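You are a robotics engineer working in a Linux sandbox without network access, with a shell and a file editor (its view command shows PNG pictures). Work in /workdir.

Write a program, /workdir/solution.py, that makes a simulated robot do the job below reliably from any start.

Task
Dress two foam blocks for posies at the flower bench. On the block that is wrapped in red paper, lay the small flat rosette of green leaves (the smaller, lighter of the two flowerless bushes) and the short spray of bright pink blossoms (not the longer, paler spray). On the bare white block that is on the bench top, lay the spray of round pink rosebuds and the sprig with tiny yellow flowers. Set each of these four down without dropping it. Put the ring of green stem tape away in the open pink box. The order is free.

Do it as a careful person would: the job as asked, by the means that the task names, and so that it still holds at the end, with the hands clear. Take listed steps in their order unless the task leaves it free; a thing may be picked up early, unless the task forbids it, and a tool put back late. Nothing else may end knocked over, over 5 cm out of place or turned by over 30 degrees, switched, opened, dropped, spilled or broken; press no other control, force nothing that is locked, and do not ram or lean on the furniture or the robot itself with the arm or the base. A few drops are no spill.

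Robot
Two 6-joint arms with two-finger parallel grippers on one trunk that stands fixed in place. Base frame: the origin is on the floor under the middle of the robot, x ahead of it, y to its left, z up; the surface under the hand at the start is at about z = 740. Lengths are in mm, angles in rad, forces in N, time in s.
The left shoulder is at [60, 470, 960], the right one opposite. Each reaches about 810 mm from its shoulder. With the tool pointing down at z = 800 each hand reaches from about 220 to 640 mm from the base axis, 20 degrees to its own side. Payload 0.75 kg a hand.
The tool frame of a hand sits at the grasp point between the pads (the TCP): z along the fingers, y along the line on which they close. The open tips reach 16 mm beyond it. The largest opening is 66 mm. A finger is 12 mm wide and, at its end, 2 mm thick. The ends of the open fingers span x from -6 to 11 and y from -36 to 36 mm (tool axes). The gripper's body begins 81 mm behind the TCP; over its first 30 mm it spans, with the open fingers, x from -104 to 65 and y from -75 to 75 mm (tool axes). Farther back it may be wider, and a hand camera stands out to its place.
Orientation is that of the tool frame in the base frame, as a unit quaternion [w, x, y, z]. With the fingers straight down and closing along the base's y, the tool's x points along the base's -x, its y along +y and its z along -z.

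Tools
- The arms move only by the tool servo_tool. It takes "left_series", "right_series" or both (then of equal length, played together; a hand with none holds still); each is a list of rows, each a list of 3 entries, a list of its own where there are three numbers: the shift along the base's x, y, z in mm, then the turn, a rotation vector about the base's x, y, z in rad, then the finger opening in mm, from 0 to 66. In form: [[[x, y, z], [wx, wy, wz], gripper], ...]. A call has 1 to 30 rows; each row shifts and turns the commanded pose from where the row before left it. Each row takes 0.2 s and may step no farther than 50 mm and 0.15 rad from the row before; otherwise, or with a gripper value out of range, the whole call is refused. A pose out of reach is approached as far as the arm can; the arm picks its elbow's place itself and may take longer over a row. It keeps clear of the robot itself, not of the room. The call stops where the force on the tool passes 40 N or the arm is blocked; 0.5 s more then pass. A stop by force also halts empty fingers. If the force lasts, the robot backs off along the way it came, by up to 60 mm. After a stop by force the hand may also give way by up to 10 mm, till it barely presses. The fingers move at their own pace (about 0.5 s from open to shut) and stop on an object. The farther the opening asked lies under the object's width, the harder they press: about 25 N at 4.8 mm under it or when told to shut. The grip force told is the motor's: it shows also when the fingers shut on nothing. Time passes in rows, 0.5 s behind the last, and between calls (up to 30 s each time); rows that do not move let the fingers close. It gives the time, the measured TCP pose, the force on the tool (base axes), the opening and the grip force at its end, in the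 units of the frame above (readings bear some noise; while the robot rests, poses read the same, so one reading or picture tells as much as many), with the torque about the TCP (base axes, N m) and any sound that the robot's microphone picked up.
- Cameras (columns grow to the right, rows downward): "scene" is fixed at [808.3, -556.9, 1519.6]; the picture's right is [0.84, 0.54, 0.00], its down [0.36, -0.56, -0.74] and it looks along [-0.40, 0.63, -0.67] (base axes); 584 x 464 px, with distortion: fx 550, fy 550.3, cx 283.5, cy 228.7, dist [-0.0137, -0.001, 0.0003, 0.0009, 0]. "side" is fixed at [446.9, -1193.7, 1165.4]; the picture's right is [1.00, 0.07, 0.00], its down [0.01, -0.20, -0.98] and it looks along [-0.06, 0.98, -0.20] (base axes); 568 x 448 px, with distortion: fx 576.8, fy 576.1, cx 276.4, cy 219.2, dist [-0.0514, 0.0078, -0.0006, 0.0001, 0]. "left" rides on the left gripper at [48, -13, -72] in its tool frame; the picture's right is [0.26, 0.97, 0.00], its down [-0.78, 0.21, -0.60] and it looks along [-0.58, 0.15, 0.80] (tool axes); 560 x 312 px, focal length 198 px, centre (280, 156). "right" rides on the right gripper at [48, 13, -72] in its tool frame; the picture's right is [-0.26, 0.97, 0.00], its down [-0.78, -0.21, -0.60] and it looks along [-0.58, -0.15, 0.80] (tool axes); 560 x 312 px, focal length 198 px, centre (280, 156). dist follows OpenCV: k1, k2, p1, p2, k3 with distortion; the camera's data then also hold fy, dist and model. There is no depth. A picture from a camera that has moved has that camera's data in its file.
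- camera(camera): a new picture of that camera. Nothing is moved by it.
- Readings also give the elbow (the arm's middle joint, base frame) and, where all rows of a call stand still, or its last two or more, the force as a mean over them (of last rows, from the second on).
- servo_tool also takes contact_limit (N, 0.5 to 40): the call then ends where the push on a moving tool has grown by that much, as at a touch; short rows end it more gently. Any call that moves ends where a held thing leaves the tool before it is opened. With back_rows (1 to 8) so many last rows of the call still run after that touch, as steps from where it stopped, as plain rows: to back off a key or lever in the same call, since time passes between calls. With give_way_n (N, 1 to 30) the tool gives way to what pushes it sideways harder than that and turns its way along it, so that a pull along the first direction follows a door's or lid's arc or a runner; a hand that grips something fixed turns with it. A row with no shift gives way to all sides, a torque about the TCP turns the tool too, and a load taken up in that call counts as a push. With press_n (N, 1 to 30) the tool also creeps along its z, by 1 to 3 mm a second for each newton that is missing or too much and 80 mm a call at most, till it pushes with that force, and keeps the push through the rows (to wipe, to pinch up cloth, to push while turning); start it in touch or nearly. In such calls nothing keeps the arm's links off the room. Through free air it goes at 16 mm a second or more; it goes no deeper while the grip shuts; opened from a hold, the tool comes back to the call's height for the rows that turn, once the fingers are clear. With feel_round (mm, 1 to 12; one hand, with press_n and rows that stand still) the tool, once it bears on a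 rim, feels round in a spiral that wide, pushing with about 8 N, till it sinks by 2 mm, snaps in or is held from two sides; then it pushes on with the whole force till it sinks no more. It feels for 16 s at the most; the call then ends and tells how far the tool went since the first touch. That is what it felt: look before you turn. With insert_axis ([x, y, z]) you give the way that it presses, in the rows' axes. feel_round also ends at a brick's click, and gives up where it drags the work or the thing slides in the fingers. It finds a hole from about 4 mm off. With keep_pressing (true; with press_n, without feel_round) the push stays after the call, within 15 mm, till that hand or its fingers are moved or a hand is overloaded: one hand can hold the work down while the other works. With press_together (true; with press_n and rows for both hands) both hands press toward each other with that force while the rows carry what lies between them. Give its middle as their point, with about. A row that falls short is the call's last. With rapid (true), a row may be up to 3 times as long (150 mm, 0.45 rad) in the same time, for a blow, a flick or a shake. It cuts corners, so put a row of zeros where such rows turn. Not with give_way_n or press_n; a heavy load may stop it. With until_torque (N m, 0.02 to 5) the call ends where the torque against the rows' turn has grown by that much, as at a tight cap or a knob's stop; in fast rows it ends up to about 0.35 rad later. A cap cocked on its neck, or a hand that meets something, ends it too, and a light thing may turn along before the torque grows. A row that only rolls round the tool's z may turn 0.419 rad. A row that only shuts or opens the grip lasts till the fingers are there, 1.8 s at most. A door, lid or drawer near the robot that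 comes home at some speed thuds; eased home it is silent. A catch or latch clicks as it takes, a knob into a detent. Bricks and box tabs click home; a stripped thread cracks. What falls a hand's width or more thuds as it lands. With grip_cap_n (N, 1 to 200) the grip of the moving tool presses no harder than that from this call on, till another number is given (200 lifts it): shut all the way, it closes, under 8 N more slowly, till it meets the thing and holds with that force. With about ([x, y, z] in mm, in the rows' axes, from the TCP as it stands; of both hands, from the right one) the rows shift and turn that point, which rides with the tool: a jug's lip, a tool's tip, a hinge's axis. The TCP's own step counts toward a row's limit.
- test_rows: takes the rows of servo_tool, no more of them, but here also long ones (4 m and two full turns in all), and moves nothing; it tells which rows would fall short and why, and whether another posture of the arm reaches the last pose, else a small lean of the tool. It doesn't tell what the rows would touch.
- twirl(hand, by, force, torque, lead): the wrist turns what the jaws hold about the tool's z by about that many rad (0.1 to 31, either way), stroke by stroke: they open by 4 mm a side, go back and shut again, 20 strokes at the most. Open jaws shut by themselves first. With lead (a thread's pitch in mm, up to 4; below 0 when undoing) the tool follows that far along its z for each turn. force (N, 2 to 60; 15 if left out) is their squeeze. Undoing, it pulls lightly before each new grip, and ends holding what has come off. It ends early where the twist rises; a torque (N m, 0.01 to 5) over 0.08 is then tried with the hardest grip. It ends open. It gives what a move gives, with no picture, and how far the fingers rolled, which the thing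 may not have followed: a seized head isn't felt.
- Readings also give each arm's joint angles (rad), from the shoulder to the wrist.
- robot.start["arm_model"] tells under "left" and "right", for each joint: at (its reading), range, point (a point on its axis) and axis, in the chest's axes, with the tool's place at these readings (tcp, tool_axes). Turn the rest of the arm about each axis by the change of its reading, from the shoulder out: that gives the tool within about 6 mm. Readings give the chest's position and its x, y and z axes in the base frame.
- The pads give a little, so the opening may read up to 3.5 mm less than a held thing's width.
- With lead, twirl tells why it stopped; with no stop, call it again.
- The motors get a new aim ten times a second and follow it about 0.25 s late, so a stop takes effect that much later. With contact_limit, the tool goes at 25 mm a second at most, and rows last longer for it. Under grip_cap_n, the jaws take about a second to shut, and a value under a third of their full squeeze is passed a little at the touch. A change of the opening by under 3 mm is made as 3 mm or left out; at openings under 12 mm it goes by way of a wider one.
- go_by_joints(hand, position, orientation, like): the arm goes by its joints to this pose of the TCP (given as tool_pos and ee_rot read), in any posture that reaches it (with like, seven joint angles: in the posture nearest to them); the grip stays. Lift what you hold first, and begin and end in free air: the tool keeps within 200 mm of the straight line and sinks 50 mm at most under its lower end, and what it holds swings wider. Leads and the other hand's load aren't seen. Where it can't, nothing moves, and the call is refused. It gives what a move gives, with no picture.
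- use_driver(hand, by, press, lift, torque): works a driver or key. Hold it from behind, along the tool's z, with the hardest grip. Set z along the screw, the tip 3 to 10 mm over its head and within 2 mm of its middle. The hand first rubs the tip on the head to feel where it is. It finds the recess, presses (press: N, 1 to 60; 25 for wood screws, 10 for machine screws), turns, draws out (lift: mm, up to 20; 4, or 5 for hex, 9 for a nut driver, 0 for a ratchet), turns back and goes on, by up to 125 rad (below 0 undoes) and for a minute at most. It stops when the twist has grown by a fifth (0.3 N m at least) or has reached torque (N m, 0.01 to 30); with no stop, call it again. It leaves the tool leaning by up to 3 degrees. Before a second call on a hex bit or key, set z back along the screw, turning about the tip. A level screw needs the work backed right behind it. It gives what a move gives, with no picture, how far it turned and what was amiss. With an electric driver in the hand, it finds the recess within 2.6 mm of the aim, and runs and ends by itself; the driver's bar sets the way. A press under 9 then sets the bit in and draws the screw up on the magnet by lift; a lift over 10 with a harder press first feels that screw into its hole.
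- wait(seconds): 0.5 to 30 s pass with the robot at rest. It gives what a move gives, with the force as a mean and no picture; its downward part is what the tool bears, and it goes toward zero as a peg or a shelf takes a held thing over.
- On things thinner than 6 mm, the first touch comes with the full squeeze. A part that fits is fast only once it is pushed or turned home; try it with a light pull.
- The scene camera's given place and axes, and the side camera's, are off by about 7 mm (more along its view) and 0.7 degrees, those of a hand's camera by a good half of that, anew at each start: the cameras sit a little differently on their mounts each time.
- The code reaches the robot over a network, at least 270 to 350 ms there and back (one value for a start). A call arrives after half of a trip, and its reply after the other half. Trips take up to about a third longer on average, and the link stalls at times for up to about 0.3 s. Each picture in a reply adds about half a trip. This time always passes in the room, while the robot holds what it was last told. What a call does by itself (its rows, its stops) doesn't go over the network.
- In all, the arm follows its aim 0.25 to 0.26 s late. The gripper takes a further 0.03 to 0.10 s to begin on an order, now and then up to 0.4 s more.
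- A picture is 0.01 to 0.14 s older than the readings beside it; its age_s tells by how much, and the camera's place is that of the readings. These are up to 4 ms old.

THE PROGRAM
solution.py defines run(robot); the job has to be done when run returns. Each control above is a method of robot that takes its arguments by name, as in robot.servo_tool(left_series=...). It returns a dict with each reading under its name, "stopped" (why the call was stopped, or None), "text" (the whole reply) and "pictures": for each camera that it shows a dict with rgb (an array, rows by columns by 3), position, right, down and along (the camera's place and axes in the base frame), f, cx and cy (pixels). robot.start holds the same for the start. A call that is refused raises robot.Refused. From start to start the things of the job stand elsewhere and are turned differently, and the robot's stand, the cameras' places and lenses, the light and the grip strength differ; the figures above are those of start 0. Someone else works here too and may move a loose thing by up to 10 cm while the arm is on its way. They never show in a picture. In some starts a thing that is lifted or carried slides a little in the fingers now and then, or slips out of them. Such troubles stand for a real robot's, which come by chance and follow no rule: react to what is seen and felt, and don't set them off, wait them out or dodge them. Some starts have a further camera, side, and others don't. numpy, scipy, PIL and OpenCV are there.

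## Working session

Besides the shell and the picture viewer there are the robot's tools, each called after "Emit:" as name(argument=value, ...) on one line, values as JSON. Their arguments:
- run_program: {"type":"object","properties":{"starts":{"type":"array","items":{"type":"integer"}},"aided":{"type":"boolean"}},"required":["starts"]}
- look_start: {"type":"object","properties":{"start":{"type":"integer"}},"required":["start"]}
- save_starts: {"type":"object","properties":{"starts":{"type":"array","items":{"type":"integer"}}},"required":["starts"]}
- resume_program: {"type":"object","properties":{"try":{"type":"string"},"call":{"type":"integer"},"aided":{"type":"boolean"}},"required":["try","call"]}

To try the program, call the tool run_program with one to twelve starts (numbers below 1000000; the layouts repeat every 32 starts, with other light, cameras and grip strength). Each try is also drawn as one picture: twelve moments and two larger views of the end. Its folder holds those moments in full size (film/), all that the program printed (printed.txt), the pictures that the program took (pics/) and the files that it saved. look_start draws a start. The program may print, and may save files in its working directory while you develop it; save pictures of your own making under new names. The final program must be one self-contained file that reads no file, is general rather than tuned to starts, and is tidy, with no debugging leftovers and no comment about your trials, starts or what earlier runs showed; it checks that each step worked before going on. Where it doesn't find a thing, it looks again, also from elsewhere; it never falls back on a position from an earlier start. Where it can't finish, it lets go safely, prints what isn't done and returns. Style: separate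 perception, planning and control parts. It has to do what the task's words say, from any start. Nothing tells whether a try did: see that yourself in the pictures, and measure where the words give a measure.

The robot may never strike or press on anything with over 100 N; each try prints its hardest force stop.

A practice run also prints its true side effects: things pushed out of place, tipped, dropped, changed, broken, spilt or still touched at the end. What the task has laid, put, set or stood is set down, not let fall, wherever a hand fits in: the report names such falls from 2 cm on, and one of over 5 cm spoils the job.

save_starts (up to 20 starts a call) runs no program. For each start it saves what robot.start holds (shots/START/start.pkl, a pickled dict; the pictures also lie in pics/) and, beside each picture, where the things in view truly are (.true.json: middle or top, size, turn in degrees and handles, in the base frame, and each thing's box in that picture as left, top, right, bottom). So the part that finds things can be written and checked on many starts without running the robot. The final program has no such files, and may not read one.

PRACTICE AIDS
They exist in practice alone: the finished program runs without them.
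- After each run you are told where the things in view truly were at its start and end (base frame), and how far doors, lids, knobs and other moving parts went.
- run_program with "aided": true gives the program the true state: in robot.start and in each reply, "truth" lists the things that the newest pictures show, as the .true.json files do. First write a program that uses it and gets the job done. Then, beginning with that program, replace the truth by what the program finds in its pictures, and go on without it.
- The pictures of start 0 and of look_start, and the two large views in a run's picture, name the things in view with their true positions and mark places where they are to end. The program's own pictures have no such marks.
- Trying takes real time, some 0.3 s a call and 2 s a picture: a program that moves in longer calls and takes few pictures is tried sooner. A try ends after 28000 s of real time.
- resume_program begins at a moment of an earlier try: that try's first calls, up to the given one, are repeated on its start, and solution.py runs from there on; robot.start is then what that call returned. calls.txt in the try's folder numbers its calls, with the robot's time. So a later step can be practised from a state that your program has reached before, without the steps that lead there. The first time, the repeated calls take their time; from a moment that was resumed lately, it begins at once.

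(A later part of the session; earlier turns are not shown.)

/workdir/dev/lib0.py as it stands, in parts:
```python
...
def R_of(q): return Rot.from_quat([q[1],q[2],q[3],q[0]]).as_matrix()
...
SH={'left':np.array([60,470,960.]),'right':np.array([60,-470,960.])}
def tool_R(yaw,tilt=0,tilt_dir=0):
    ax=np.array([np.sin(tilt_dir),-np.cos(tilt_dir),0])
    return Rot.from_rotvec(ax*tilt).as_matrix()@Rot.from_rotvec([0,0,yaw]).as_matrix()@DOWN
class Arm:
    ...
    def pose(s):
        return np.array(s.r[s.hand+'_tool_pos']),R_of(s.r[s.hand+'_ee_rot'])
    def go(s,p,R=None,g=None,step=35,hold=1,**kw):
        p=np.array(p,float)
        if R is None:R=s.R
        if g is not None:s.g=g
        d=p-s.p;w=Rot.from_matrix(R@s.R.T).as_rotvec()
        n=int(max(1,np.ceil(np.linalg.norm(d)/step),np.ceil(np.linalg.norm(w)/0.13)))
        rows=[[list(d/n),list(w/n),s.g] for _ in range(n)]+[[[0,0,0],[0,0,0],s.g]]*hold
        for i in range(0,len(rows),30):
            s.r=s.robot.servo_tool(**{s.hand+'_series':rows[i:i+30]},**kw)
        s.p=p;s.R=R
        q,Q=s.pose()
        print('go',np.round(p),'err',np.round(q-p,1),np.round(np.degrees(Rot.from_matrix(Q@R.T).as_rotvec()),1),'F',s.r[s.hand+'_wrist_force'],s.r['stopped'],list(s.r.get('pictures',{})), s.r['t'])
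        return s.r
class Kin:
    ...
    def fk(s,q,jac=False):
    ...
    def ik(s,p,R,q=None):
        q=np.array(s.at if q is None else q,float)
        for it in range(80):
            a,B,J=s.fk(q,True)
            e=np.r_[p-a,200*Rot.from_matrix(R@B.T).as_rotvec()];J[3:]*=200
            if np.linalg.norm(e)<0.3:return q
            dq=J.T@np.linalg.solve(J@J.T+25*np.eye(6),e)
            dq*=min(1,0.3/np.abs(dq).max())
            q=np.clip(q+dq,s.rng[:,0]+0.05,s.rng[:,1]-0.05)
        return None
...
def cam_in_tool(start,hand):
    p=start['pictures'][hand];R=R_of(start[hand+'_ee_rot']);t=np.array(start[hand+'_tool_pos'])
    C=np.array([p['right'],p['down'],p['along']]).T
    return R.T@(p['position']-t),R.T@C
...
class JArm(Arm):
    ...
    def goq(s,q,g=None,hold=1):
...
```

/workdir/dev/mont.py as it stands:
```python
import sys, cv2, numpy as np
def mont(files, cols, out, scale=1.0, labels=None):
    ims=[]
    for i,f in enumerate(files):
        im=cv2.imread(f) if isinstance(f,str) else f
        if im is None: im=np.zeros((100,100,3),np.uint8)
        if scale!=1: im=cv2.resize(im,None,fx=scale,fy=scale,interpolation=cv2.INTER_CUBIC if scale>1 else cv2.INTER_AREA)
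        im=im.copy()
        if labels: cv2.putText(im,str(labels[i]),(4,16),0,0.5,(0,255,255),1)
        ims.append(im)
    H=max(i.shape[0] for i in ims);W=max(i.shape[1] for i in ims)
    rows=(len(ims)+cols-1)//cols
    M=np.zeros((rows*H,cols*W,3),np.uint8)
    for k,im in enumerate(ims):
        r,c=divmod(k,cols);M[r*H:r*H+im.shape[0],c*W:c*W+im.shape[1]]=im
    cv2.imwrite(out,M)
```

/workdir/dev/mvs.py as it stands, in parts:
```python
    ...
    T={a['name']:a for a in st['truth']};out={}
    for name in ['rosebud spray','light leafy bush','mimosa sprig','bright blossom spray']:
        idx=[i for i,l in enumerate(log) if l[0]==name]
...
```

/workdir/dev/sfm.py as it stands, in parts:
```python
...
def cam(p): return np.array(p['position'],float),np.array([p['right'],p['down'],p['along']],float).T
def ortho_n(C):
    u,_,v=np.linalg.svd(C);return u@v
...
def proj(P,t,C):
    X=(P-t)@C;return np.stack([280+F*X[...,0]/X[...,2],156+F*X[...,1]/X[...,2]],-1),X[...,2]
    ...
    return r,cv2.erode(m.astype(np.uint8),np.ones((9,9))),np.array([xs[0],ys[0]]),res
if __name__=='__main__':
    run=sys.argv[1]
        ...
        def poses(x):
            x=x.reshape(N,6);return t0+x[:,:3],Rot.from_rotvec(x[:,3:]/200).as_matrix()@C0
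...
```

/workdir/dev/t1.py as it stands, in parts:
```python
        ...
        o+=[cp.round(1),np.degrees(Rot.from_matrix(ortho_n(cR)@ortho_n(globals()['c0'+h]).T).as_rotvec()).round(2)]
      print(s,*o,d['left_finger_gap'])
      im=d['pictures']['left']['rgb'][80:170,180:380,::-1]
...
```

View /workdir/view/m0.png

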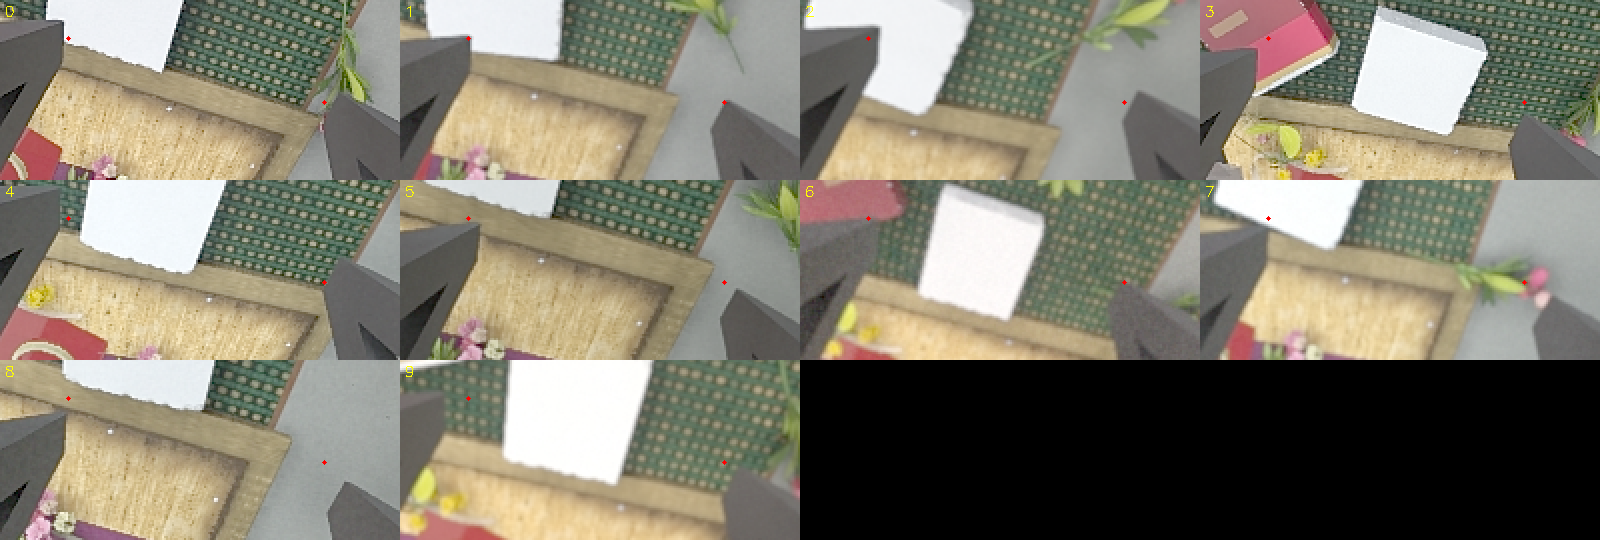

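View /workdir/view/m1.png

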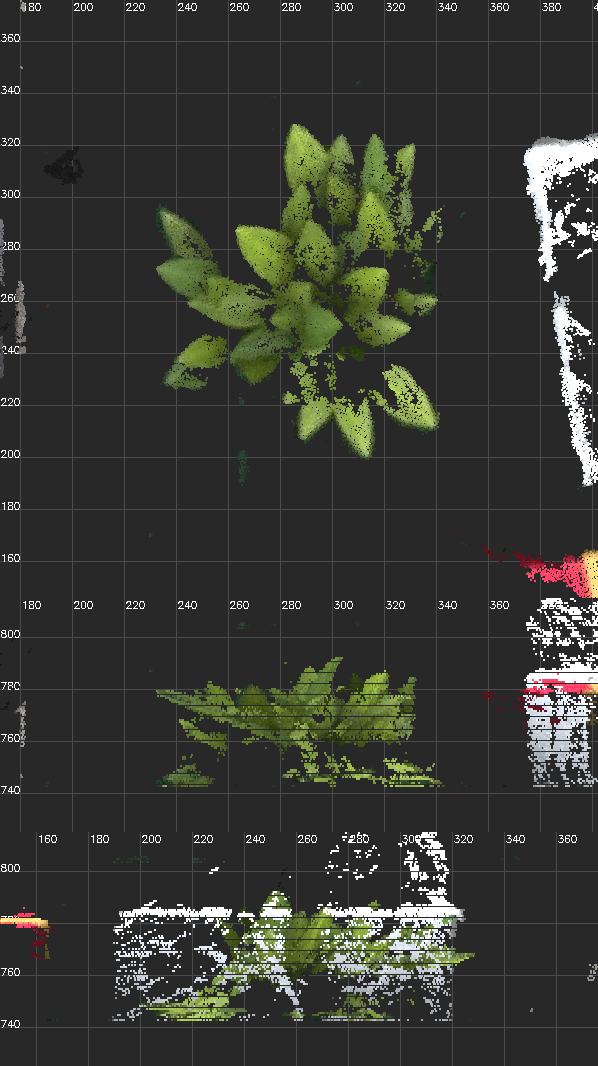

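```bash
cd /workdir; cat > dev/fitm.py <<'E'
import sys; sys.path.insert(0,'/workdir/dev')
from sfm import *
run=sys.argv[1]
st,log=pickle.load(open(f'{run}/log.pkl','rb'));t,C,cnt,mask=pickle.load(open(f'{run}/poses.pkl','rb'))
K=Kin(st,'left');cp,cR=cam_in_tool(st,'left');cR=ortho_n(cR)
Q=np.array([np.array(r['left_joint angles'])[K.k] for n,r,s,c in log])
P0=[cam(s['pictures']['left']) for n,r,s,c in log]
cps=np.array([R_of(r['left_ee_rot']).T@(p[0]-r['left_tool_pos']) for (n,r,s,c),p in zip(log,P0)])
print('cam in tool',cps.mean(0),cps.std(0), 'fk-read',np.std([K.fk(q)[0]-l[1]['left_tool_pos'] for q,l in zip(Q,log)],0))
ok=cnt>100
Js=[K.fk(q,True) for q in Q]
def model(x,i,sag):
    q=Q[i];p,R,J=Js[i]
    dq=x[:6]/100
    if sag:
        c=-R[:,2]*110
        tau=-(J[2]+np.cross(J[3:].T,c)[:,2])
        dq=dq+tau*x[16:22]/30000
    d=J@dq
    E=Rot.from_rotvec(d[3:]).as_matrix()
    tc=np.array(log[i][1]['left_tool_pos']);Rt=R_of(log[i][1]['left_ee_rot'])
    tt=tc+d[:3]+E@(P0[i][0]-tc+Rt@x[6:9])
    CC=E@Rt@Rot.from_rotvec(x[9:12]/100).as_matrix()@Rt.T@ortho_n(P0[i][1])
    G=Rot.from_rotvec([0,0,x[14]/100]).as_matrix();o=np.array([450,250,740])
    return (G@(tt-o))*(1+x[15]/100)+o+[x[12],x[13],0],G@CC
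sig=np.r_[[.01,3,3,3,3,3],[3]*3,[.5]*3,[30]*4,[3]*6]
for sag in (1,0):
    def res(x):
        o=[]
        for i in np.where(ok)[0]:
            a,B=model(x,i,sag);o.append(np.r_[t[i]-a,200*Rot.from_matrix(C[i]@B.T).as_rotvec()])
        return np.r_[np.ravel(o)/0.4,x/sig]
    r=least_squares(res,np.zeros(22))
    e=r.fun[:-22].reshape(-1,6)*.4
    print('dq deg',np.degrees(r.x[:6]/100).round(2),'cam',r.x[6:9].round(1),np.degrees(r.x[9:12]/100).round(2),'gauge',r.x[12:16].round(1),'sag',r.x[16:].round(2))
    print('rms mm',e[:,:3].std(0).round(2),'deg',np.degrees(e[:,3:].std(0)/200).round(2))
np.save(f'{run}/calib.npy',r.x)
E
python3 dev/fitm.py runs/004_start1; python3 dev/fitm.py runs/004_start5
```

```text
cam in tool [ 48.2515966  -12.71559719 -72.26971821] [0.87022952 0.79721869 0.38794893] fk-read [0.24756756 0.2886477  0.35914832]
dq deg [ 0.    0.25 -0.52 -0.74  1.45  1.85] cam [ 0.9  0.6 -4.3] [ 0.09  0.15 -0.1 ] gauge [ 0.8 -1.5 -1.3 -0.8] sag [ 0.    0.01 -0.06  0.87  0.99  0.  ]
rms mm [0.24 0.16 0.21] deg [0.08 0.05 0.04]
dq deg [-0.    0.29 -0.56 -0.75  1.45  1.86] cam [ 0.9  0.6 -4.4] [ 0.09  0.16 -0.1 ] gauge [ 0.7 -1.5 -1.3 -0.8] sag [0. 0. 0. 0. 0. 0.]
rms mm [0.24 0.16 0.21] deg [0.1  0.06 0.03]
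cam in tool [ 48.48373377 -12.87481551 -71.55574491] [0.95971377 1.0811123  0.45904199] fk-read [0.31046612 0.24291863 0.30661773]
dq deg [-0.   -0.12 -0.03  0.03  0.86  2.05] cam [ 2.5 -2.1 -1.6] [ 0.12 -0.66 -0.26] gauge [ 1.7 -0.9 -1.9 -0.1] sag [-0.    0.05  0.48 -1.29 -1.51 -0.01]
rms mm [0.37 0.33 0.52] deg [0.12 0.09 0.05]
dq deg [-0.   -0.05  0.17  0.05  0.88  2.01] cam [ 2.5 -2.1 -1.5] [ 0.13 -0.68 -0.28] gauge [ 1.7 -0.9 -1.9 -0.1] sag [0. 0. 0. 0. 0. 0.]
rms mm [0.36 0.36 0.57] deg [0.12 0.09 0.08]
```

```bash
cd /workdir; cat > dev/lib1.py <<'E'
from lib0 import *
X=np.load('/workdir/runs/004_start1/calib.npy')
def sfm2cal(P):
    G=Rot.from_rotvec([0,0,X[14]/100]).as_matrix();o=np.array([450,250,740])
    return ((np.array(P,float)-o-[X[12],X[13],0])/(1+X[15]/100))@G+o
class CArm(JArm):
    dq=X[:6]/100
    def true(s):
        q=np.array(s.r[s.hand+'_joint angles'])[s.K.k]
        return s.K.fk(q+s.dq)
    def send(s,rows,**kw):
        for i in range(0,len(rows),30):
            s.r=s.robot.servo_tool(**{s.hand+'_series':rows[i:i+30]},**kw)
            if s.r['stopped']:
                print('STOP',s.r['stopped']);s.p,s.R=s.pose();s.q=np.array(s.r[s.hand+'_joint angles'])[s.K.k];return False
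        return True
    def line(s,d,w=np.zeros(3),step=25,hold=1,**kw):
        n=int(max(1,np.ceil(np.linalg.norm(d)/step),np.ceil(np.linalg.norm(w)/0.1)))
        rows=[[list(d/n),list(w/n),s.g] for _ in range(n)]+[[[0,0,0],[0,0,0],s.g]]*hold
        s.p=s.p+d;s.R=Rot.from_rotvec(w).as_matrix()@s.R
        ok=s.send(rows,**kw)
        q=s.K.ik(s.p,s.R,s.q)
        s.q=q if q is not None else np.array(s.r[s.hand+'_joint angles'])[s.K.k]
        return ok
    def toward(s,p,R,gain=1,**kw):
        a,B=s.true()
        return s.line((p-a)*gain,Rot.from_matrix(R@B.T).as_rotvec()*gain,**kw)
    def rep(s,tag,p=None):
        a,B=s.true();h=s.hand
        print(tag,'at',a.round(1),'err',None if p is None else (a-p).round(1),'cmd-read',(s.p-s.pose()[0]).round(1),'F',s.r[h+'_wrist_force'],'gap',s.r[h+'_finger_gap'],s.r[h+'_finger_force'])
    def fly(s,p,R):
        d=p-SH[s.hand];q=s.K.ik(p,R,[-np.arctan2(d[1],d[0]),0.6,1.0,0,1.2,s.q[5]*0])
        assert q is not None,p
        s.goq(q-s.dq)
    def grip(s,g,**kw):
        s.g=g;s.send([[[0,0,0],[0,0,0],g]]*3,**kw)
    def shot(s,name=None,cam=None):
        r=s.robot.camera(camera=cam or s.hand)
        for t in r['truth']:
            if t['name']==name:print('   truth',name,t['centre'],t['yaw'],t['tilt'])
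        return r
def frame(z_tilt,tilt_dir,close_az):
    z=np.array([np.sin(z_tilt)*np.cos(tilt_dir),np.sin(z_tilt)*np.sin(tilt_dir),-np.cos(z_tilt)])
    y=np.array([np.cos(close_az),np.sin(close_az),0]);y-=z*(y@z);y/=np.linalg.norm(y)
    return np.array([np.cross(y,z),y,z]).T
E
sed -i 's/s.rng\[:,0\]+0.05,s.rng\[:,1\]-0.05/s.rng[:,0]+0.01,s.rng[:,1]-0.01/' dev/lib0.py
cat > solution.py <<'E'
import sys
sys.path.insert(0,'/workdir/dev')
from lib1 import *
def run(robot):
    L=CArm(robot,'left');R=Arm(robot,'right')
    R.go([300,-400,1020])
    rad=np.radians
    def job(name,p,Rm,op,dest,Rd=None,back=None):
        print('==',name)
        p=sfm2cal(p);up=np.array([0,0,1.]) if back is None else np.array(back)
        L.g=op
        L.fly(p+up*90,Rm);L.toward(p+up*50,Rm);L.shot(name)
        L.toward(p+up*20,Rm,step=12);L.rep('20',p+up*20)
        L.toward(p,Rm,step=8);L.rep('0',p);L.shot(name)
        L.grip(0);L.rep('shut',p);L.shot(name)
        L.line(up*40,step=10);L.line(up*60,step=20);L.rep('up');L.shot(name)
        Rd=Rm if Rd is None else Rd;dest=np.array(dest,float)
        L.fly(dest+[0,0,70],Rd);L.toward(dest+[0,0,25],Rd);L.shot(name);L.toward(dest,Rd,step=8);L.rep('down',dest);L.shot(name)
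        L.grip(op);L.shot(name);L.line(np.array([0,0,100.]),step=15);L.shot(name)
    job('rosebud spray',[404,484,759],frame(0,0,rad(49+90)),55,[440,290,759+48],frame(0,0,rad(9+90)))
    job('light leafy bush',[290,260,764],frame(0,0,rad(90)),66,[340,84,764+43])
    job('mimosa sprig',[592,48,759],frame(rad(26),rad(-38),rad(56)),40,[445,235,759+50],frame(rad(26),rad(-38),rad(56)))
    job('bright blossom spray',[712,232,758],frame(rad(42),rad(-20),rad(62)),55,[390,84,758+50],frame(rad(42),rad(-60),rad(22)),back=[-.5,.18,1])
    L.shot(cam='scene')
E
```

```text
(no output)
```

Emit:
run_program(starts=[1], aided=true)

```text
start 1: the program ran to its end; ended at 116 s after 82 calls; force stops 2, the hardest at 47 N; side effects: blossom is still touched; picture: runs/005_start1/film.png
truly, at the start (base frame, mm): light leafy bush middle [287.0, 261.0, 766.0], turned -178.0 degrees; wrapped foam block middle [356.0, 84.0, 761.0], turned 103.0 degrees; rosebud spray middle [407.0, 479.0, 756.0], turned 11.0 degrees; foam block middle [445.0, 262.0, 763.0], turned 9.0 degrees; mimosa sprig middle [590.0, 68.0, 759.0], turned -91.0 degrees; bright blossom spray middle [735.0, 269.0, 766.0], turned -90.0 degrees; green stem tape middle [282.0, -152.0, 746.0], turned 166.0 degrees; gift box middle [335.0, -311.0, 788.0], turned -108.0 degrees
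truly, at the end (base frame, mm): light leafy bush middle [291.0, 206.0, 766.0], turned -170.0 degrees; wrapped foam block middle [353.0, 85.0, 761.0], turned 103.0 degrees; rosebud spray middle [383.0, 471.0, 756.0], turned -6.0 degrees; foam block middle [445.0, 262.0, 763.0], turned 9.0 degrees; mimosa sprig middle [578.0, 61.0, 756.0], turned -72.0 degrees; bright blossom spray middle [439.0, 97.0, 853.0], turned -124.0 degrees; green stem tape middle [282.0, -152.0, 746.0], turned 166.0 degrees; gift box middle [335.0, -311.0, 788.0], turned -108.0 degrees; black paper offcut middle [607.0, -97.0, 744.0], its own corners [[533.0, -40.0, 756.0], [550.0, -155.0, 751.0], [675.0, -179.0, 741.0], [669.0, -15.0, 740.0]], 100% lying open; short maroon offcut middle [636.0, -109.0, 742.0], its own corners [[595.0, -81.0, 742.0], [580.0, -156.0, 748.0], [691.0, -184.0, 741.0], [678.0, -15.0, 740.0]], 100% lying open; red wrapping square middle [726.0, 126.0, 740.0], its own corners [[671.0, 206.0, 740.0], [620.0, 77.0, 740.0], [792.0, 37.0, 740.0], [823.0, 183.0, 740.0]], 100% lying open; narrow tape roll middle [736.0, 121.0, 747.0], turned -90.0 degrees; free end of the tape middle [741.0, 120.0, 747.0], its own corners [[698.0, 142.0, 741.0], [698.0, 142.0, 752.0], [694.0, 108.0, 753.0], [694.0, 108.0, 741.0]], 34% lying open; long cream ribbon middle [754.0, 47.0, 746.0], its own corners [[571.0, 161.0, 740.0], [997.0, 39.0, 765.0], [996.0, 32.0, 755.0], [560.0, 158.0, 740.0]], 79% lying open; gold wrapping sheet middle [587.0, -273.0, 747.0], its own corners [[499.0, -201.0, 750.0], [515.0, -362.0, 740.0], [674.0, -348.0, 740.0], [660.0, -184.0, 740.0]], 100% lying open; small grey offcut middle [640.0, -343.0, 747.0], its own corners [[617.0, -278.0, 754.0], [621.0,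 -346.0, 745.0], [662.0, -454.0, 741.0], [660.0, -293.0, 753.0]], 100% lying open
5.3
   truth light leafy bush [291.0, 206.0, 766.0] -170.0 2
   truth light leafy bush [291.0, 206.0, 766.0] -170.0 2
down at [338.   82.9 806.9] err [-2.  -1.1 -0.1] cmd-read [-1.7  1.6 -2.1] F [1.2, -3.0, 5.8] gap 0.0 25.8
   truth light leafy bush [291.0, 206.0, 766.0] -170.0 2
   truth light leafy bush [291.0, 206.0, 766.0] -170.0 2
   truth light leafy bush [291.0, 206.0, 766.0] -170.0 2
== mimosa sprig
   truth mimosa sprig [590.0, 68.0, 759.0] -91.0 33
20 at [594.4  50.1 778.9] err [-0.5  0.3 -0.3] cmd-read [0.7 2.4 2.6] F [5.2, -4.6, 5.5] gap 40.0 0.0
0 at [597.9  49.  769.7] err [ 2.9 -0.8 10.6] cmd-read [-2.2  2.8 -7.8] F [-17.7, 14.2, 10.8] gap 40.0 0.1
   truth mimosa sprig [591.0, 67.0, 756.0] -88.0 24
shut at [599.7  46.6 774.3] err [ 4.8 -3.2 15.2] cmd-read [ -4.4   4.7 -12.5] F [14.8, -10.8, 13.2] gap 13.4 32.8
   truth mimosa sprig [592.0, 65.0, 764.0] -87.0 29
STOP stopped in row 4 (left hand): the held thing left the tool; the commanded pose is now the measured one
up at [590.1  53.5 823.3] err None cmd-read [0. 0. 0.] F [16.1, -12.7, 1.2] gap 0.0 26.1
   truth mimosa sprig [578.0, 61.0, 756.0] -72.0 24
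   truth mimosa sprig [578.0, 61.0, 756.0] -72.0 24
down at [444.6 234.3 807. ] err [-0.4 -0.7 -2. ] cmd-read [ -2.1   3.6 -17.5] F [2.5, -1.2, 6.7] gap 0.0 25.9
   truth mimosa sprig [578.0, 61.0, 756.0] -72.0 24
   truth mimosa sprig [578.0, 61.0, 756.0] -72.0 24
   truth mimosa sprig [578.0, 61.0, 756.0] -72.0 24
== bright blossom spray
   truth bright blossom spray [735.0, 269.0, 766.0] -90.0 9
20 at [705.9 241.3 787.1] err [2.4 0.9 9. ] cmd-read [ -1.7   2.1 -18.1] F [-22.4, 7.6, 9.3] gap 55.0 0.0
0 at [722.8 235.4 785.9] err [ 9.3 -1.3 27.7] cmd-read [-11.    3.9 -45.9] F [-24.2, 7.8, 21.2] gap 55.2 0.4
   truth bright blossom spray [763.0, 267.0, 766.0] -93.0 10
shut at [728.5 243.7 788.5] err [15.   7.  30.4] cmd-read [-16.7  -5.  -47.9] F [-8.5, 6.5, 17.8] gap 7.7 33.1
   truth bright blossom spray [760.0, 265.0, 767.0] -86.0 10
up at [661.1 257.9 825.9] err None cmd-read [ 1.  -0.5 13.9] F [19.1, -6.1, -8.8] gap 6.0 32.7
   truth bright blossom spray [692.0, 274.0, 802.0] -91.0 6
   truth bright blossom spray [430.0, 70.0, 833.0] -131.0 12
down at [391.6  80.7 817.3] err [ 1.6 -3.3  9.3] cmd-read [ -5.2   4.5 -26.6] F [-3.8, 3.1, 10.6] gap 6.4 33.2
   truth bright blossom spray [429.0, 75.0, 794.0] -129.0 10
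   truth bright blossom spray [437.0, 79.0, 790.0] -133.0 24
   truth bright blossom spray [439.0, 97.0, 853.0] -124.0 17
```

```bash
cd /workdir; head -32 runs/005_start1/printed.txt; python3 -c "
import sys,glob,cv2; sys.path.insert(0,'dev')
from mont import mont
f=sorted(glob.glob('runs/005_start1/pics/*_left.png'))[1:]
k=[1,2,3,9,10,11,17,18,19,24,25,26,27,29,30,31]
mont([cv2.imread(f[i])[:200,100:460] for i in k],4,'view/m0.png',1.15,k)
"
```

```text
go [ 300. -400. 1020.] err [-1.  -1.1  5.1] [0.8 0.7 0.1] F [11.9, 4.4, 5.4] None [] 3.2
== rosebud spray
   truth rosebud spray [407.0, 479.0, 756.0] 11.0 26
20 at [399.3 487.2 777.9] err [-0.6  0.5 -1.3] cmd-read [ 1.7 -0.5 -4.8] F [2.9, 0.2, 7.0] gap 55.0 0.1
0 at [400.4 487.1 766.5] err [0.6 0.4 7.3] cmd-read [  2.1  -1.5 -12.3] F [-4.7, 0.0, 26.4] gap 56.0 3.6
   truth rosebud spray [403.0, 483.0, 759.0] 15.0 20
STOP stopped in row 1 (left hand): the force on the tool passed its limit at 40 N (the readings are from after the stop); the commanded pose is now the measured one
shut at [400.6 488.  765.8] err [0.7 1.3 6.7] cmd-read [0. 0. 0.] F [6.3, -2.7, 2.4] gap 34.6 0.1
   truth rosebud spray [401.0, 482.0, 759.0] 12.0 19
STOP stopped in row 4 (left hand): the held thing left the tool; the commanded pose is now the measured one
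up at [394.3 491.1 855.2] err None cmd-read [0. 0. 0.] F [-3.0, 0.0, -1.6] gap 0.0 25.7
   truth rosebud spray [383.0, 471.0, 756.0] -6.0 26
   truth rosebud spray [383.0, 471.0, 756.0] -6.0 26
down at [439.9 289.3 807.6] err [-0.1 -0.7  0.6] cmd-read [-1.5 -1.1 -4.3] F [3.5, -1.1, 5.6] gap 0.0 25.5
   truth rosebud spray [383.0, 471.0, 756.0] -6.0 26
   truth rosebud spray [383.0, 471.0, 756.0] -6.0 26
   truth rosebud spray [383.0, 471.0, 756.0] -6.0 26
== light leafy bush
   truth light leafy bush [287.0, 261.0, 766.0] -178.0 2
20 at [288.3 258.5 790.2] err [ 0.4 -1.   6. ] cmd-read [ -4.3  -0.1 -10.8] F [-1.0, 1.9, 23.0] gap 65.9 1.0
STOP stopped in row 3 (left hand): the force on the tool passed its limit at 47 N (the readings are from after the stop); the commanded pose is now the measured one
0 at [290.4 256.  789.7] err [ 2.6 -3.5 25.5] cmd-read [0. 0. 0.] F [0.9, -2.4, 3.3] gap 65.8 0.0
   truth light leafy bush [288.0, 260.0, 766.0] -178.0 3
shut at [290.8 255.6 790. ] err [ 2.9 -3.9 25.8] cmd-read [ 0.1 -0.2 -0.2] F [-2.0, 1.0, 1.8] gap 48.4 32.2
   truth light leafy bush [288.0, 252.0, 766.0] -178.0 2
STOP stopped in row 3 (left hand): the held thing left the tool; the commanded pose is now the measured one
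up at [283.8 262.6 862.4] err None cmd-read [ 2.8 -1.9  7.8] F [-1.0, 0.1, -10.6] gap 0.0 25.3
   truth light leafy bush [291.0, 206.0, 766.0] -170.0 2
   truth light leafy bush [291.0, 206.0, 766.0] -170.0 2
down at [338.   82.9 806.9] err [-2.  -1.1 -0.1] cmd-read [-1.7  1.6 -2.1] F [1.2, -3.0, 5.8] gap 0.0 25.8
   truth light leafy bush [291.0, 206.0, 766.0] -170.0 2
   truth light leafy bush [291.0, 206.0, 766.0] -170.0 2
```

View /workdir/view/m0.png

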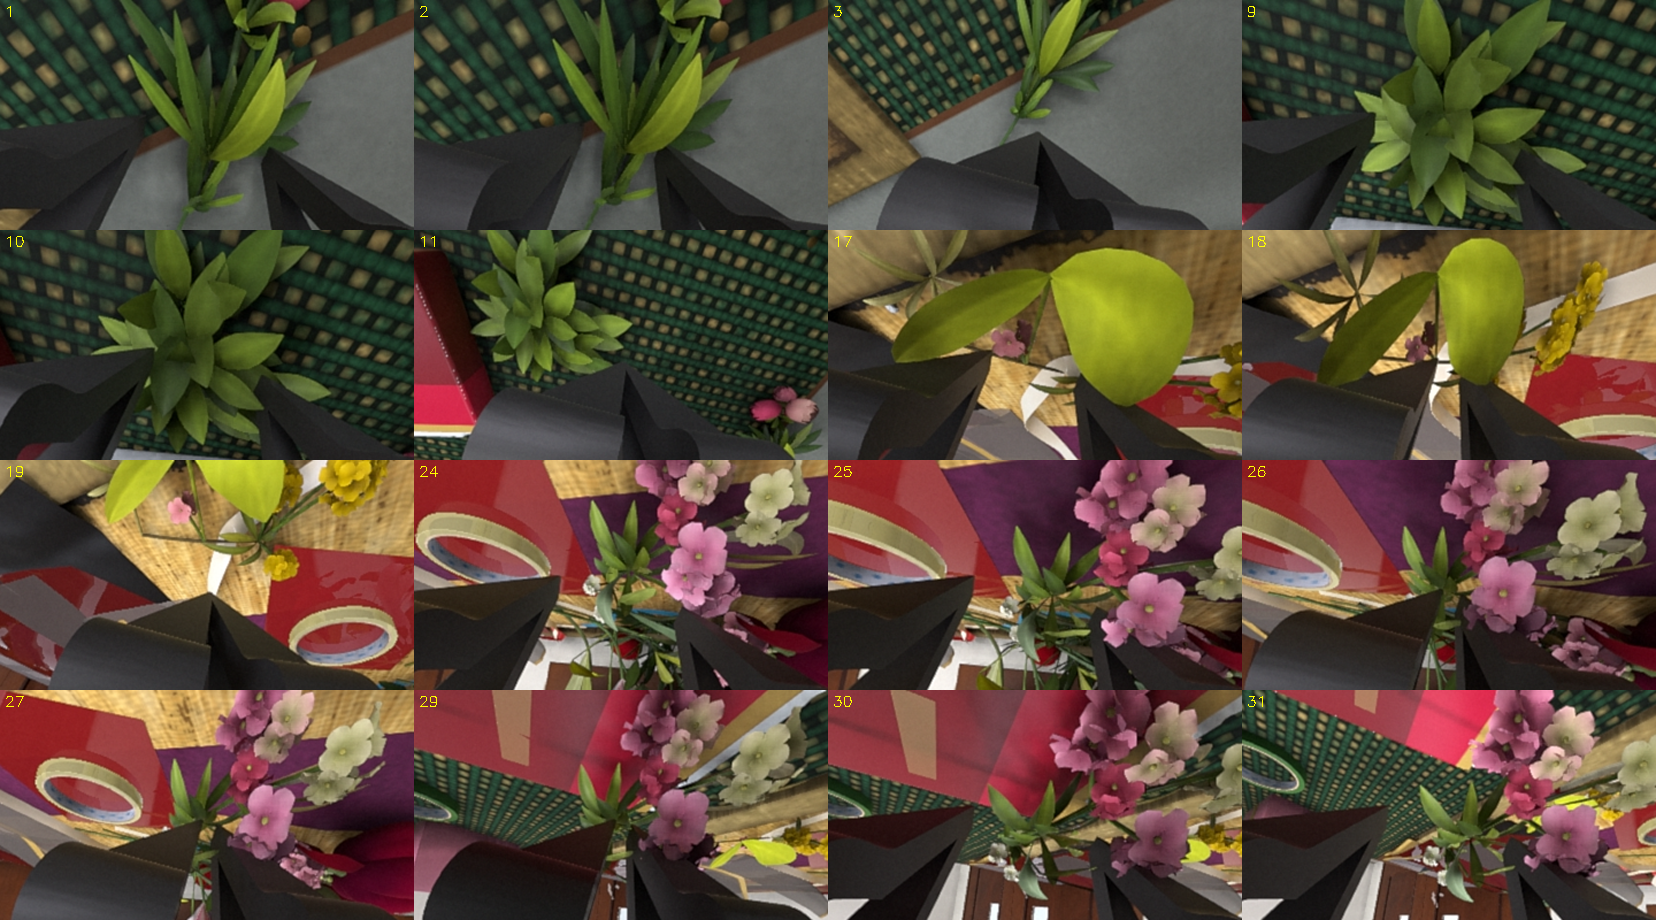

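```bash
cd /workdir; cat > solution.py <<'E'
import sys
sys.path.insert(0,'/workdir/dev')
from lib1 import *
def run(robot):
    L=CArm(robot,'left');R=CArm(robot,'right');R.dq=np.zeros(6)
    rad=np.radians
    log=[]
    R.fly(np.array([380,-250,1020.]),tool_R(0))
    L.fly(np.array([400,60,930.]),tool_R(0))
    R.fly(np.array([400,-130,935.]),frame(rad(68),rad(80),rad(170)))
    for yaw in (0,-45,-90,-135,90):
        L.fly(np.array([400,60,930.]),tool_R(rad(yaw)))
        for g in ((66,30,0) if yaw in(0,-90) else (66,)):
            L.grip(g);r=L.r
            log.append((yaw,g,r,robot.camera(camera='right'),robot.camera(camera='left'),robot.camera(camera='side')))
    pickle.dump((robot.start,log),open('log.pkl','wb'))
E
```

```text
(no output)
```

Emit:
run_program(starts=[1])

```text
start 1: the program ran to its end; ended at 54 s after 44 calls; force stops 0; side effects: none; picture: runs/006_start1/film.png
truly, at the start (base frame, mm): light leafy bush middle [287.0, 261.0, 766.0], turned -178.0 degrees; wrapped foam block middle [356.0, 84.0, 761.0], turned 103.0 degrees; rosebud spray middle [407.0, 479.0, 756.0], turned 11.0 degrees; foam block middle [445.0, 262.0, 763.0], turned 9.0 degrees; mimosa sprig middle [590.0, 68.0, 759.0], turned -91.0 degrees; bright blossom spray middle [735.0, 269.0, 766.0], turned -90.0 degrees; green stem tape middle [282.0, -152.0, 746.0], turned 166.0 degrees; gift box middle [335.0, -311.0, 788.0], turned -108.0 degrees
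truly, at the end (base frame, mm): light leafy bush middle [287.0, 261.0, 766.0], turned -178.0 degrees; wrapped foam block middle [356.0, 84.0, 761.0], turned 103.0 degrees; rosebud spray middle [407.0, 479.0, 756.0], turned 11.0 degrees; foam block middle [445.0, 262.0, 763.0], turned 9.0 degrees; mimosa sprig middle [590.0, 68.0, 759.0], turned -91.0 degrees; bright blossom spray middle [735.0, 269.0, 766.0], turned -90.0 degrees; green stem tape middle [282.0, -152.0, 746.0], turned 166.0 degrees; gift box middle [335.0, -311.0, 788.0], turned -108.0 degrees; black paper offcut middle [607.0, -97.0, 744.0], its own corners [[533.0, -40.0, 756.0], [550.0, -155.0, 751.0], [675.0, -179.0, 741.0], [669.0, -15.0, 740.0]], 100% lying open; gold wrapping sheet middle [587.0, -273.0, 747.0], its own corners [[499.0, -201.0, 750.0], [515.0, -362.0, 740.0], [674.0, -348.0, 740.0], [660.0, -184.0, 740.0]], 100% lying open; short maroon offcut middle [636.0, -109.0, 742.0], its own corners [[595.0, -81.0, 742.0], [580.0, -156.0, 748.0], [691.0, -184.0, 741.0], [678.0, -15.0, 740.0]], 100% lying open; small grey offcut middle [640.0, -343.0, 747.0], its own corners [[617.0, -278.0, 754.0], [621.0, -346.0, 745.0], [662.0, -454.0, 741.0], [660.0, -293.0, 753.0]], 100% lying open; square maroon offcut middle [706.0, -245.0, 750.0], its own corners [[697.0, -171.0, 741.0], [632.0, -224.0, 750.0], [715.0, -334.0, 751.0], [781.0, -251.0, 752.0]], 100% lying open; red wrapping square middle [726.0, 126.0, 740.0], its own corners [[671.0, 206.0, 740.0], [620.0, 77.0, 740.0], [792.0, 37.0, 740.0], [823.0, 183.0, 740.0]], 100% lying open; gold-edged maroon offcut middle [729.0, -302.0, 749.0], its own corners [[579.0, -163.0, 748.0], [555.0, -330.0, 747.0], [894.0, -396.0, 742.0], [887.0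, -319.0, 751.0]], 100% lying open; narrow tape roll middle [736.0, 121.0, 747.0], turned -90.0 degrees
```

```bash
cd /workdir; cat > dev/t1.py <<'E'
import sys; sys.path.insert(0,'/workdir/dev')
from sfm import *
from mont import mont
import glob
st,log=pickle.load(open(sorted(glob.glob('runs/*/log.pkl'))[-1],'rb'))
ims=[]
for yaw,g,r,a,b,c in log:
    if (yaw,g) not in((0,66),(-90,66),(-90,0)):continue
    t,C=cam(a['pictures']['right']);p=np.array(r['left_tool_pos']);R=R_of(r['left_ee_rot'])
    ax=R[:,0] if yaw==0 else R[:,1]
    s=2.4;A,Z=np.meshgrid(np.arange(-120,120,1/s),np.arange(-140,30,1/s))
    P=p+A[...,None]*ax+Z[...,None]*R[:,2]
    uv,_=proj(P,t,C);uv=(uv-.5).astype(np.float32)
    im=cv2.remap(a['pictures']['right']['rgb'][:,:,::-1],uv[...,0],uv[...,1],cv2.INTER_CUBIC)
    im=(255*(im/255.)**0.55).astype(np.uint8)
    for k in range(-120,120,20):
        x=int((k+120)*s);im[::4,x]=(0,0,255);cv2.putText(im,str(k),(x,10),0,.35,(0,255,255))
    for k in range(-140,30,20):
        y=int((k+140)*s);im[y,::4]=(0,0,255);cv2.putText(im,str(k),(0,y),0,.35,(0,255,255))
    ims.append(im)
mont(ims,3,'view/m0.png')
E
python3 dev/t1.py
```

```text
(no output)
```

View /workdir/view/m0.png

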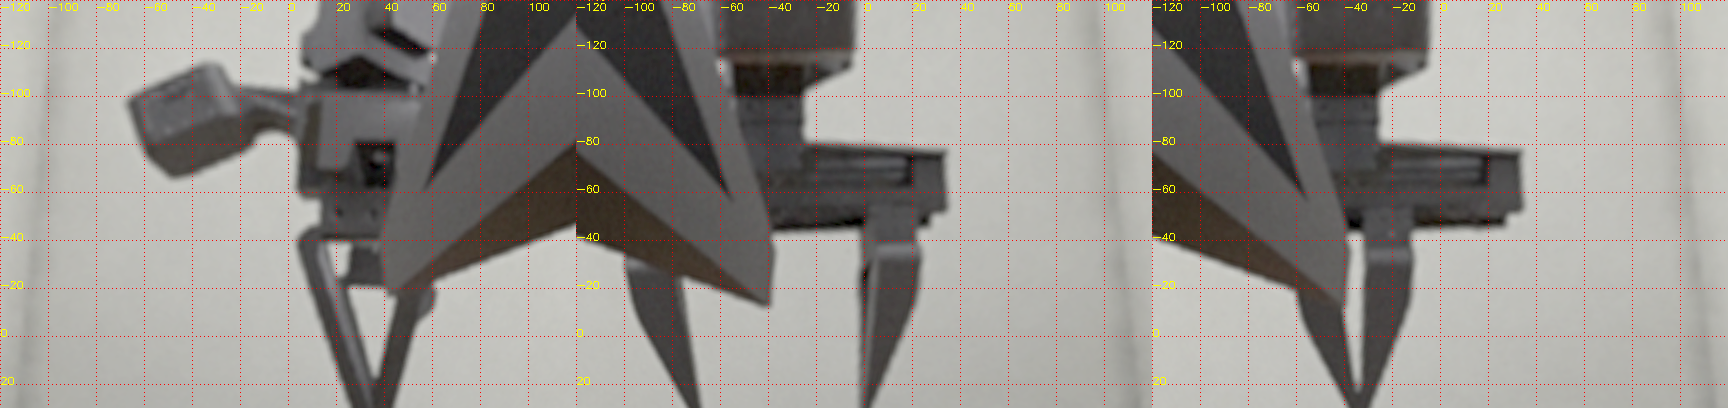

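```bash
cd /workdir; sed -i 's/P=p+A\[...,None\]\*ax/P=p+np.array([-37,0,-26.])+A[...,None]*ax/; s/s=2.4;A,Z=np.meshgrid(np.arange(-120,120,1\/s),np.arange(-140,30,1\/s))/s=3.6;A,Z=np.meshgrid(np.arange(-70,70,1\/s),np.arange(-110,30,1\/s))/; s/range(-120,120,20)/range(-70,70,10)/; s/k+120/k+70/; s/range(-140,30,20)/range(-110,30,10)/; s/k+140/k+110/' dev/t1.py; python3 dev/t1.py
```

```text
(no output)
```

View /workdir/view/m0.png

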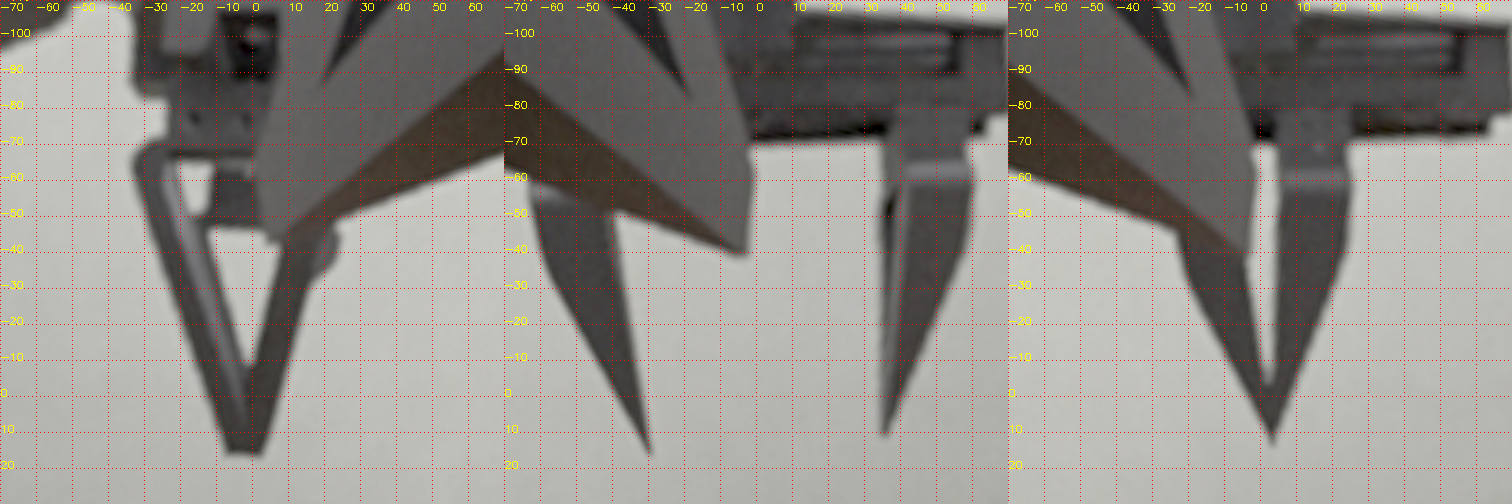

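```bash
cd /workdir; cat > dev/clean.py <<'E'
import sys; sys.path.insert(0,'/workdir/dev')
from sfm import *
from lib1 import sfm2cal
from scipy.spatial import cKDTree
from matplotlib.path import Path
E
cat > dev/clean.py <<'E'
import sys; sys.path.insert(0,'/workdir/dev')
from sfm import *
from lib1 import sfm2cal
from scipy.spatial import cKDTree
def top(P,col,c,hx,hy,s=4.0,height=False,zr=(740,800)):
    im=np.full((int(2*hy*s),int(2*hx*s),3),30,np.uint8)
    for k in range(int((c[0]-hx)//20+1)*20,int(c[0]+hx),20):
        x=int((k-c[0]+hx)*s);im[:,x]=70;cv2.putText(im,str(k),(x+1,10),0,.36,(255,255,255))
    for k in range(int((c[1]-hy)//20+1)*20,int(c[1]+hy),20):
        y=min(int((c[1]+hy-k)*s),im.shape[0]-1);im[y]=70;cv2.putText(im,str(k),(0,y),0,.36,(255,255,255))
    cc=cv2.applyColorMap(np.clip((P[:,2]-zr[0])/(zr[1]-zr[0])*255,0,255).astype(np.uint8)[:,None],cv2.COLORMAP_TURBO)[:,0] if height else np.clip(col[:,::-1]*1.2,0,255)
    for i in np.argsort(P[:,2]):
        x=int((P[i,0]-c[0]+hx)*s);y=int((c[1]+hy-P[i,1])*s)
        if x>0 and y>0: im[y-1:y+2,x-1:x+2]=cc[i]
    if height:
        for j,z in enumerate(range(zr[0],zr[1]+1,10)):
            cv2.putText(im,str(z),(30+j*34,im.shape[0]-5),0,.45,[int(v) for v in cv2.applyColorMap(np.uint8([[(z-zr[0])/(zr[1]-zr[0])*255]]),cv2.COLORMAP_TURBO)[0,0]])
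    return im
def inpoly(P,poly):
    poly=np.array(poly,np.float32);return np.array([cv2.pointPolygonTest(poly,(float(p[0]),float(p[1])),False)>0 for p in P])
if __name__=='__main__':
    cl=pickle.load(open('runs/004_start1/clouds.pkl','rb'));out={}
    for n,(P,col,c) in cl.items():
        hsv=cv2.cvtColor(col[None].astype(np.uint8),cv2.COLOR_RGB2HSV)[0].astype(float);h,s,v=hsv.T;h=h*2
        if n.startswith('rose'): k=(((h>60)&(h<140)&(s>55))|(((h>320)|(h<20))&(s>45)))&inpoly(P,[(335,410),(420,400),(480,570),(450,580),(335,500)])&(P[:,2]<792)
        if n.startswith('light'): k=(h>60)&(h<125)&(s>70)&(np.hypot(P[:,0]-287,P[:,1]-261)<80)
        if n.startswith('mim'): k=(((h>50)&(h<140)&(s>60))|((h>38)&(s>200))|(((h>335)|(h<15))&(s<150)&(np.hypot(P[:,0]-575,P[:,1]-45)<10)))&inpoly(P,[(525,0),(600,-10),(655,70),(610,145),(530,110)])
        if n.startswith('bri'): k=~((h>290)&(h<335)&(v<125)&(s>110))&~((h>25)&(h<48)&(s>100)&(P[:,0]<700))&~((h>345)&(s>170))&inpoly(P,[(650,240),(690,205),(740,195),(810,180),(815,195),(765,230),(755,345),(735,345),(660,310)])
        P=P[k];col=col[k]
        d=cKDTree(P).query(P,12)[0][:,-1];k=d<2.2
        out[n]=(sfm2cal(P[k]),col[k],c);print(n,k.sum())
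    pickle.dump(out,open('dev/clouds1.pkl','wb'))
    from mont import mont
    ims=[]
    for hgt in(0,1):
      for n,c in(('rosebud spray',(405,490)),('mimosa sprig',(592,70)),('bright blossom spray',(730,268))):
        ims.append(top(*out[n][:2],c,78,82,3.7,hgt,(740,810)))
    mont(ims,3,'view/m0.png')
E
python3 dev/clean.py
```

```text
rosebud spray 27715
light leafy bush 24837
mimosa sprig 35756
bright blossom spray 67146
```

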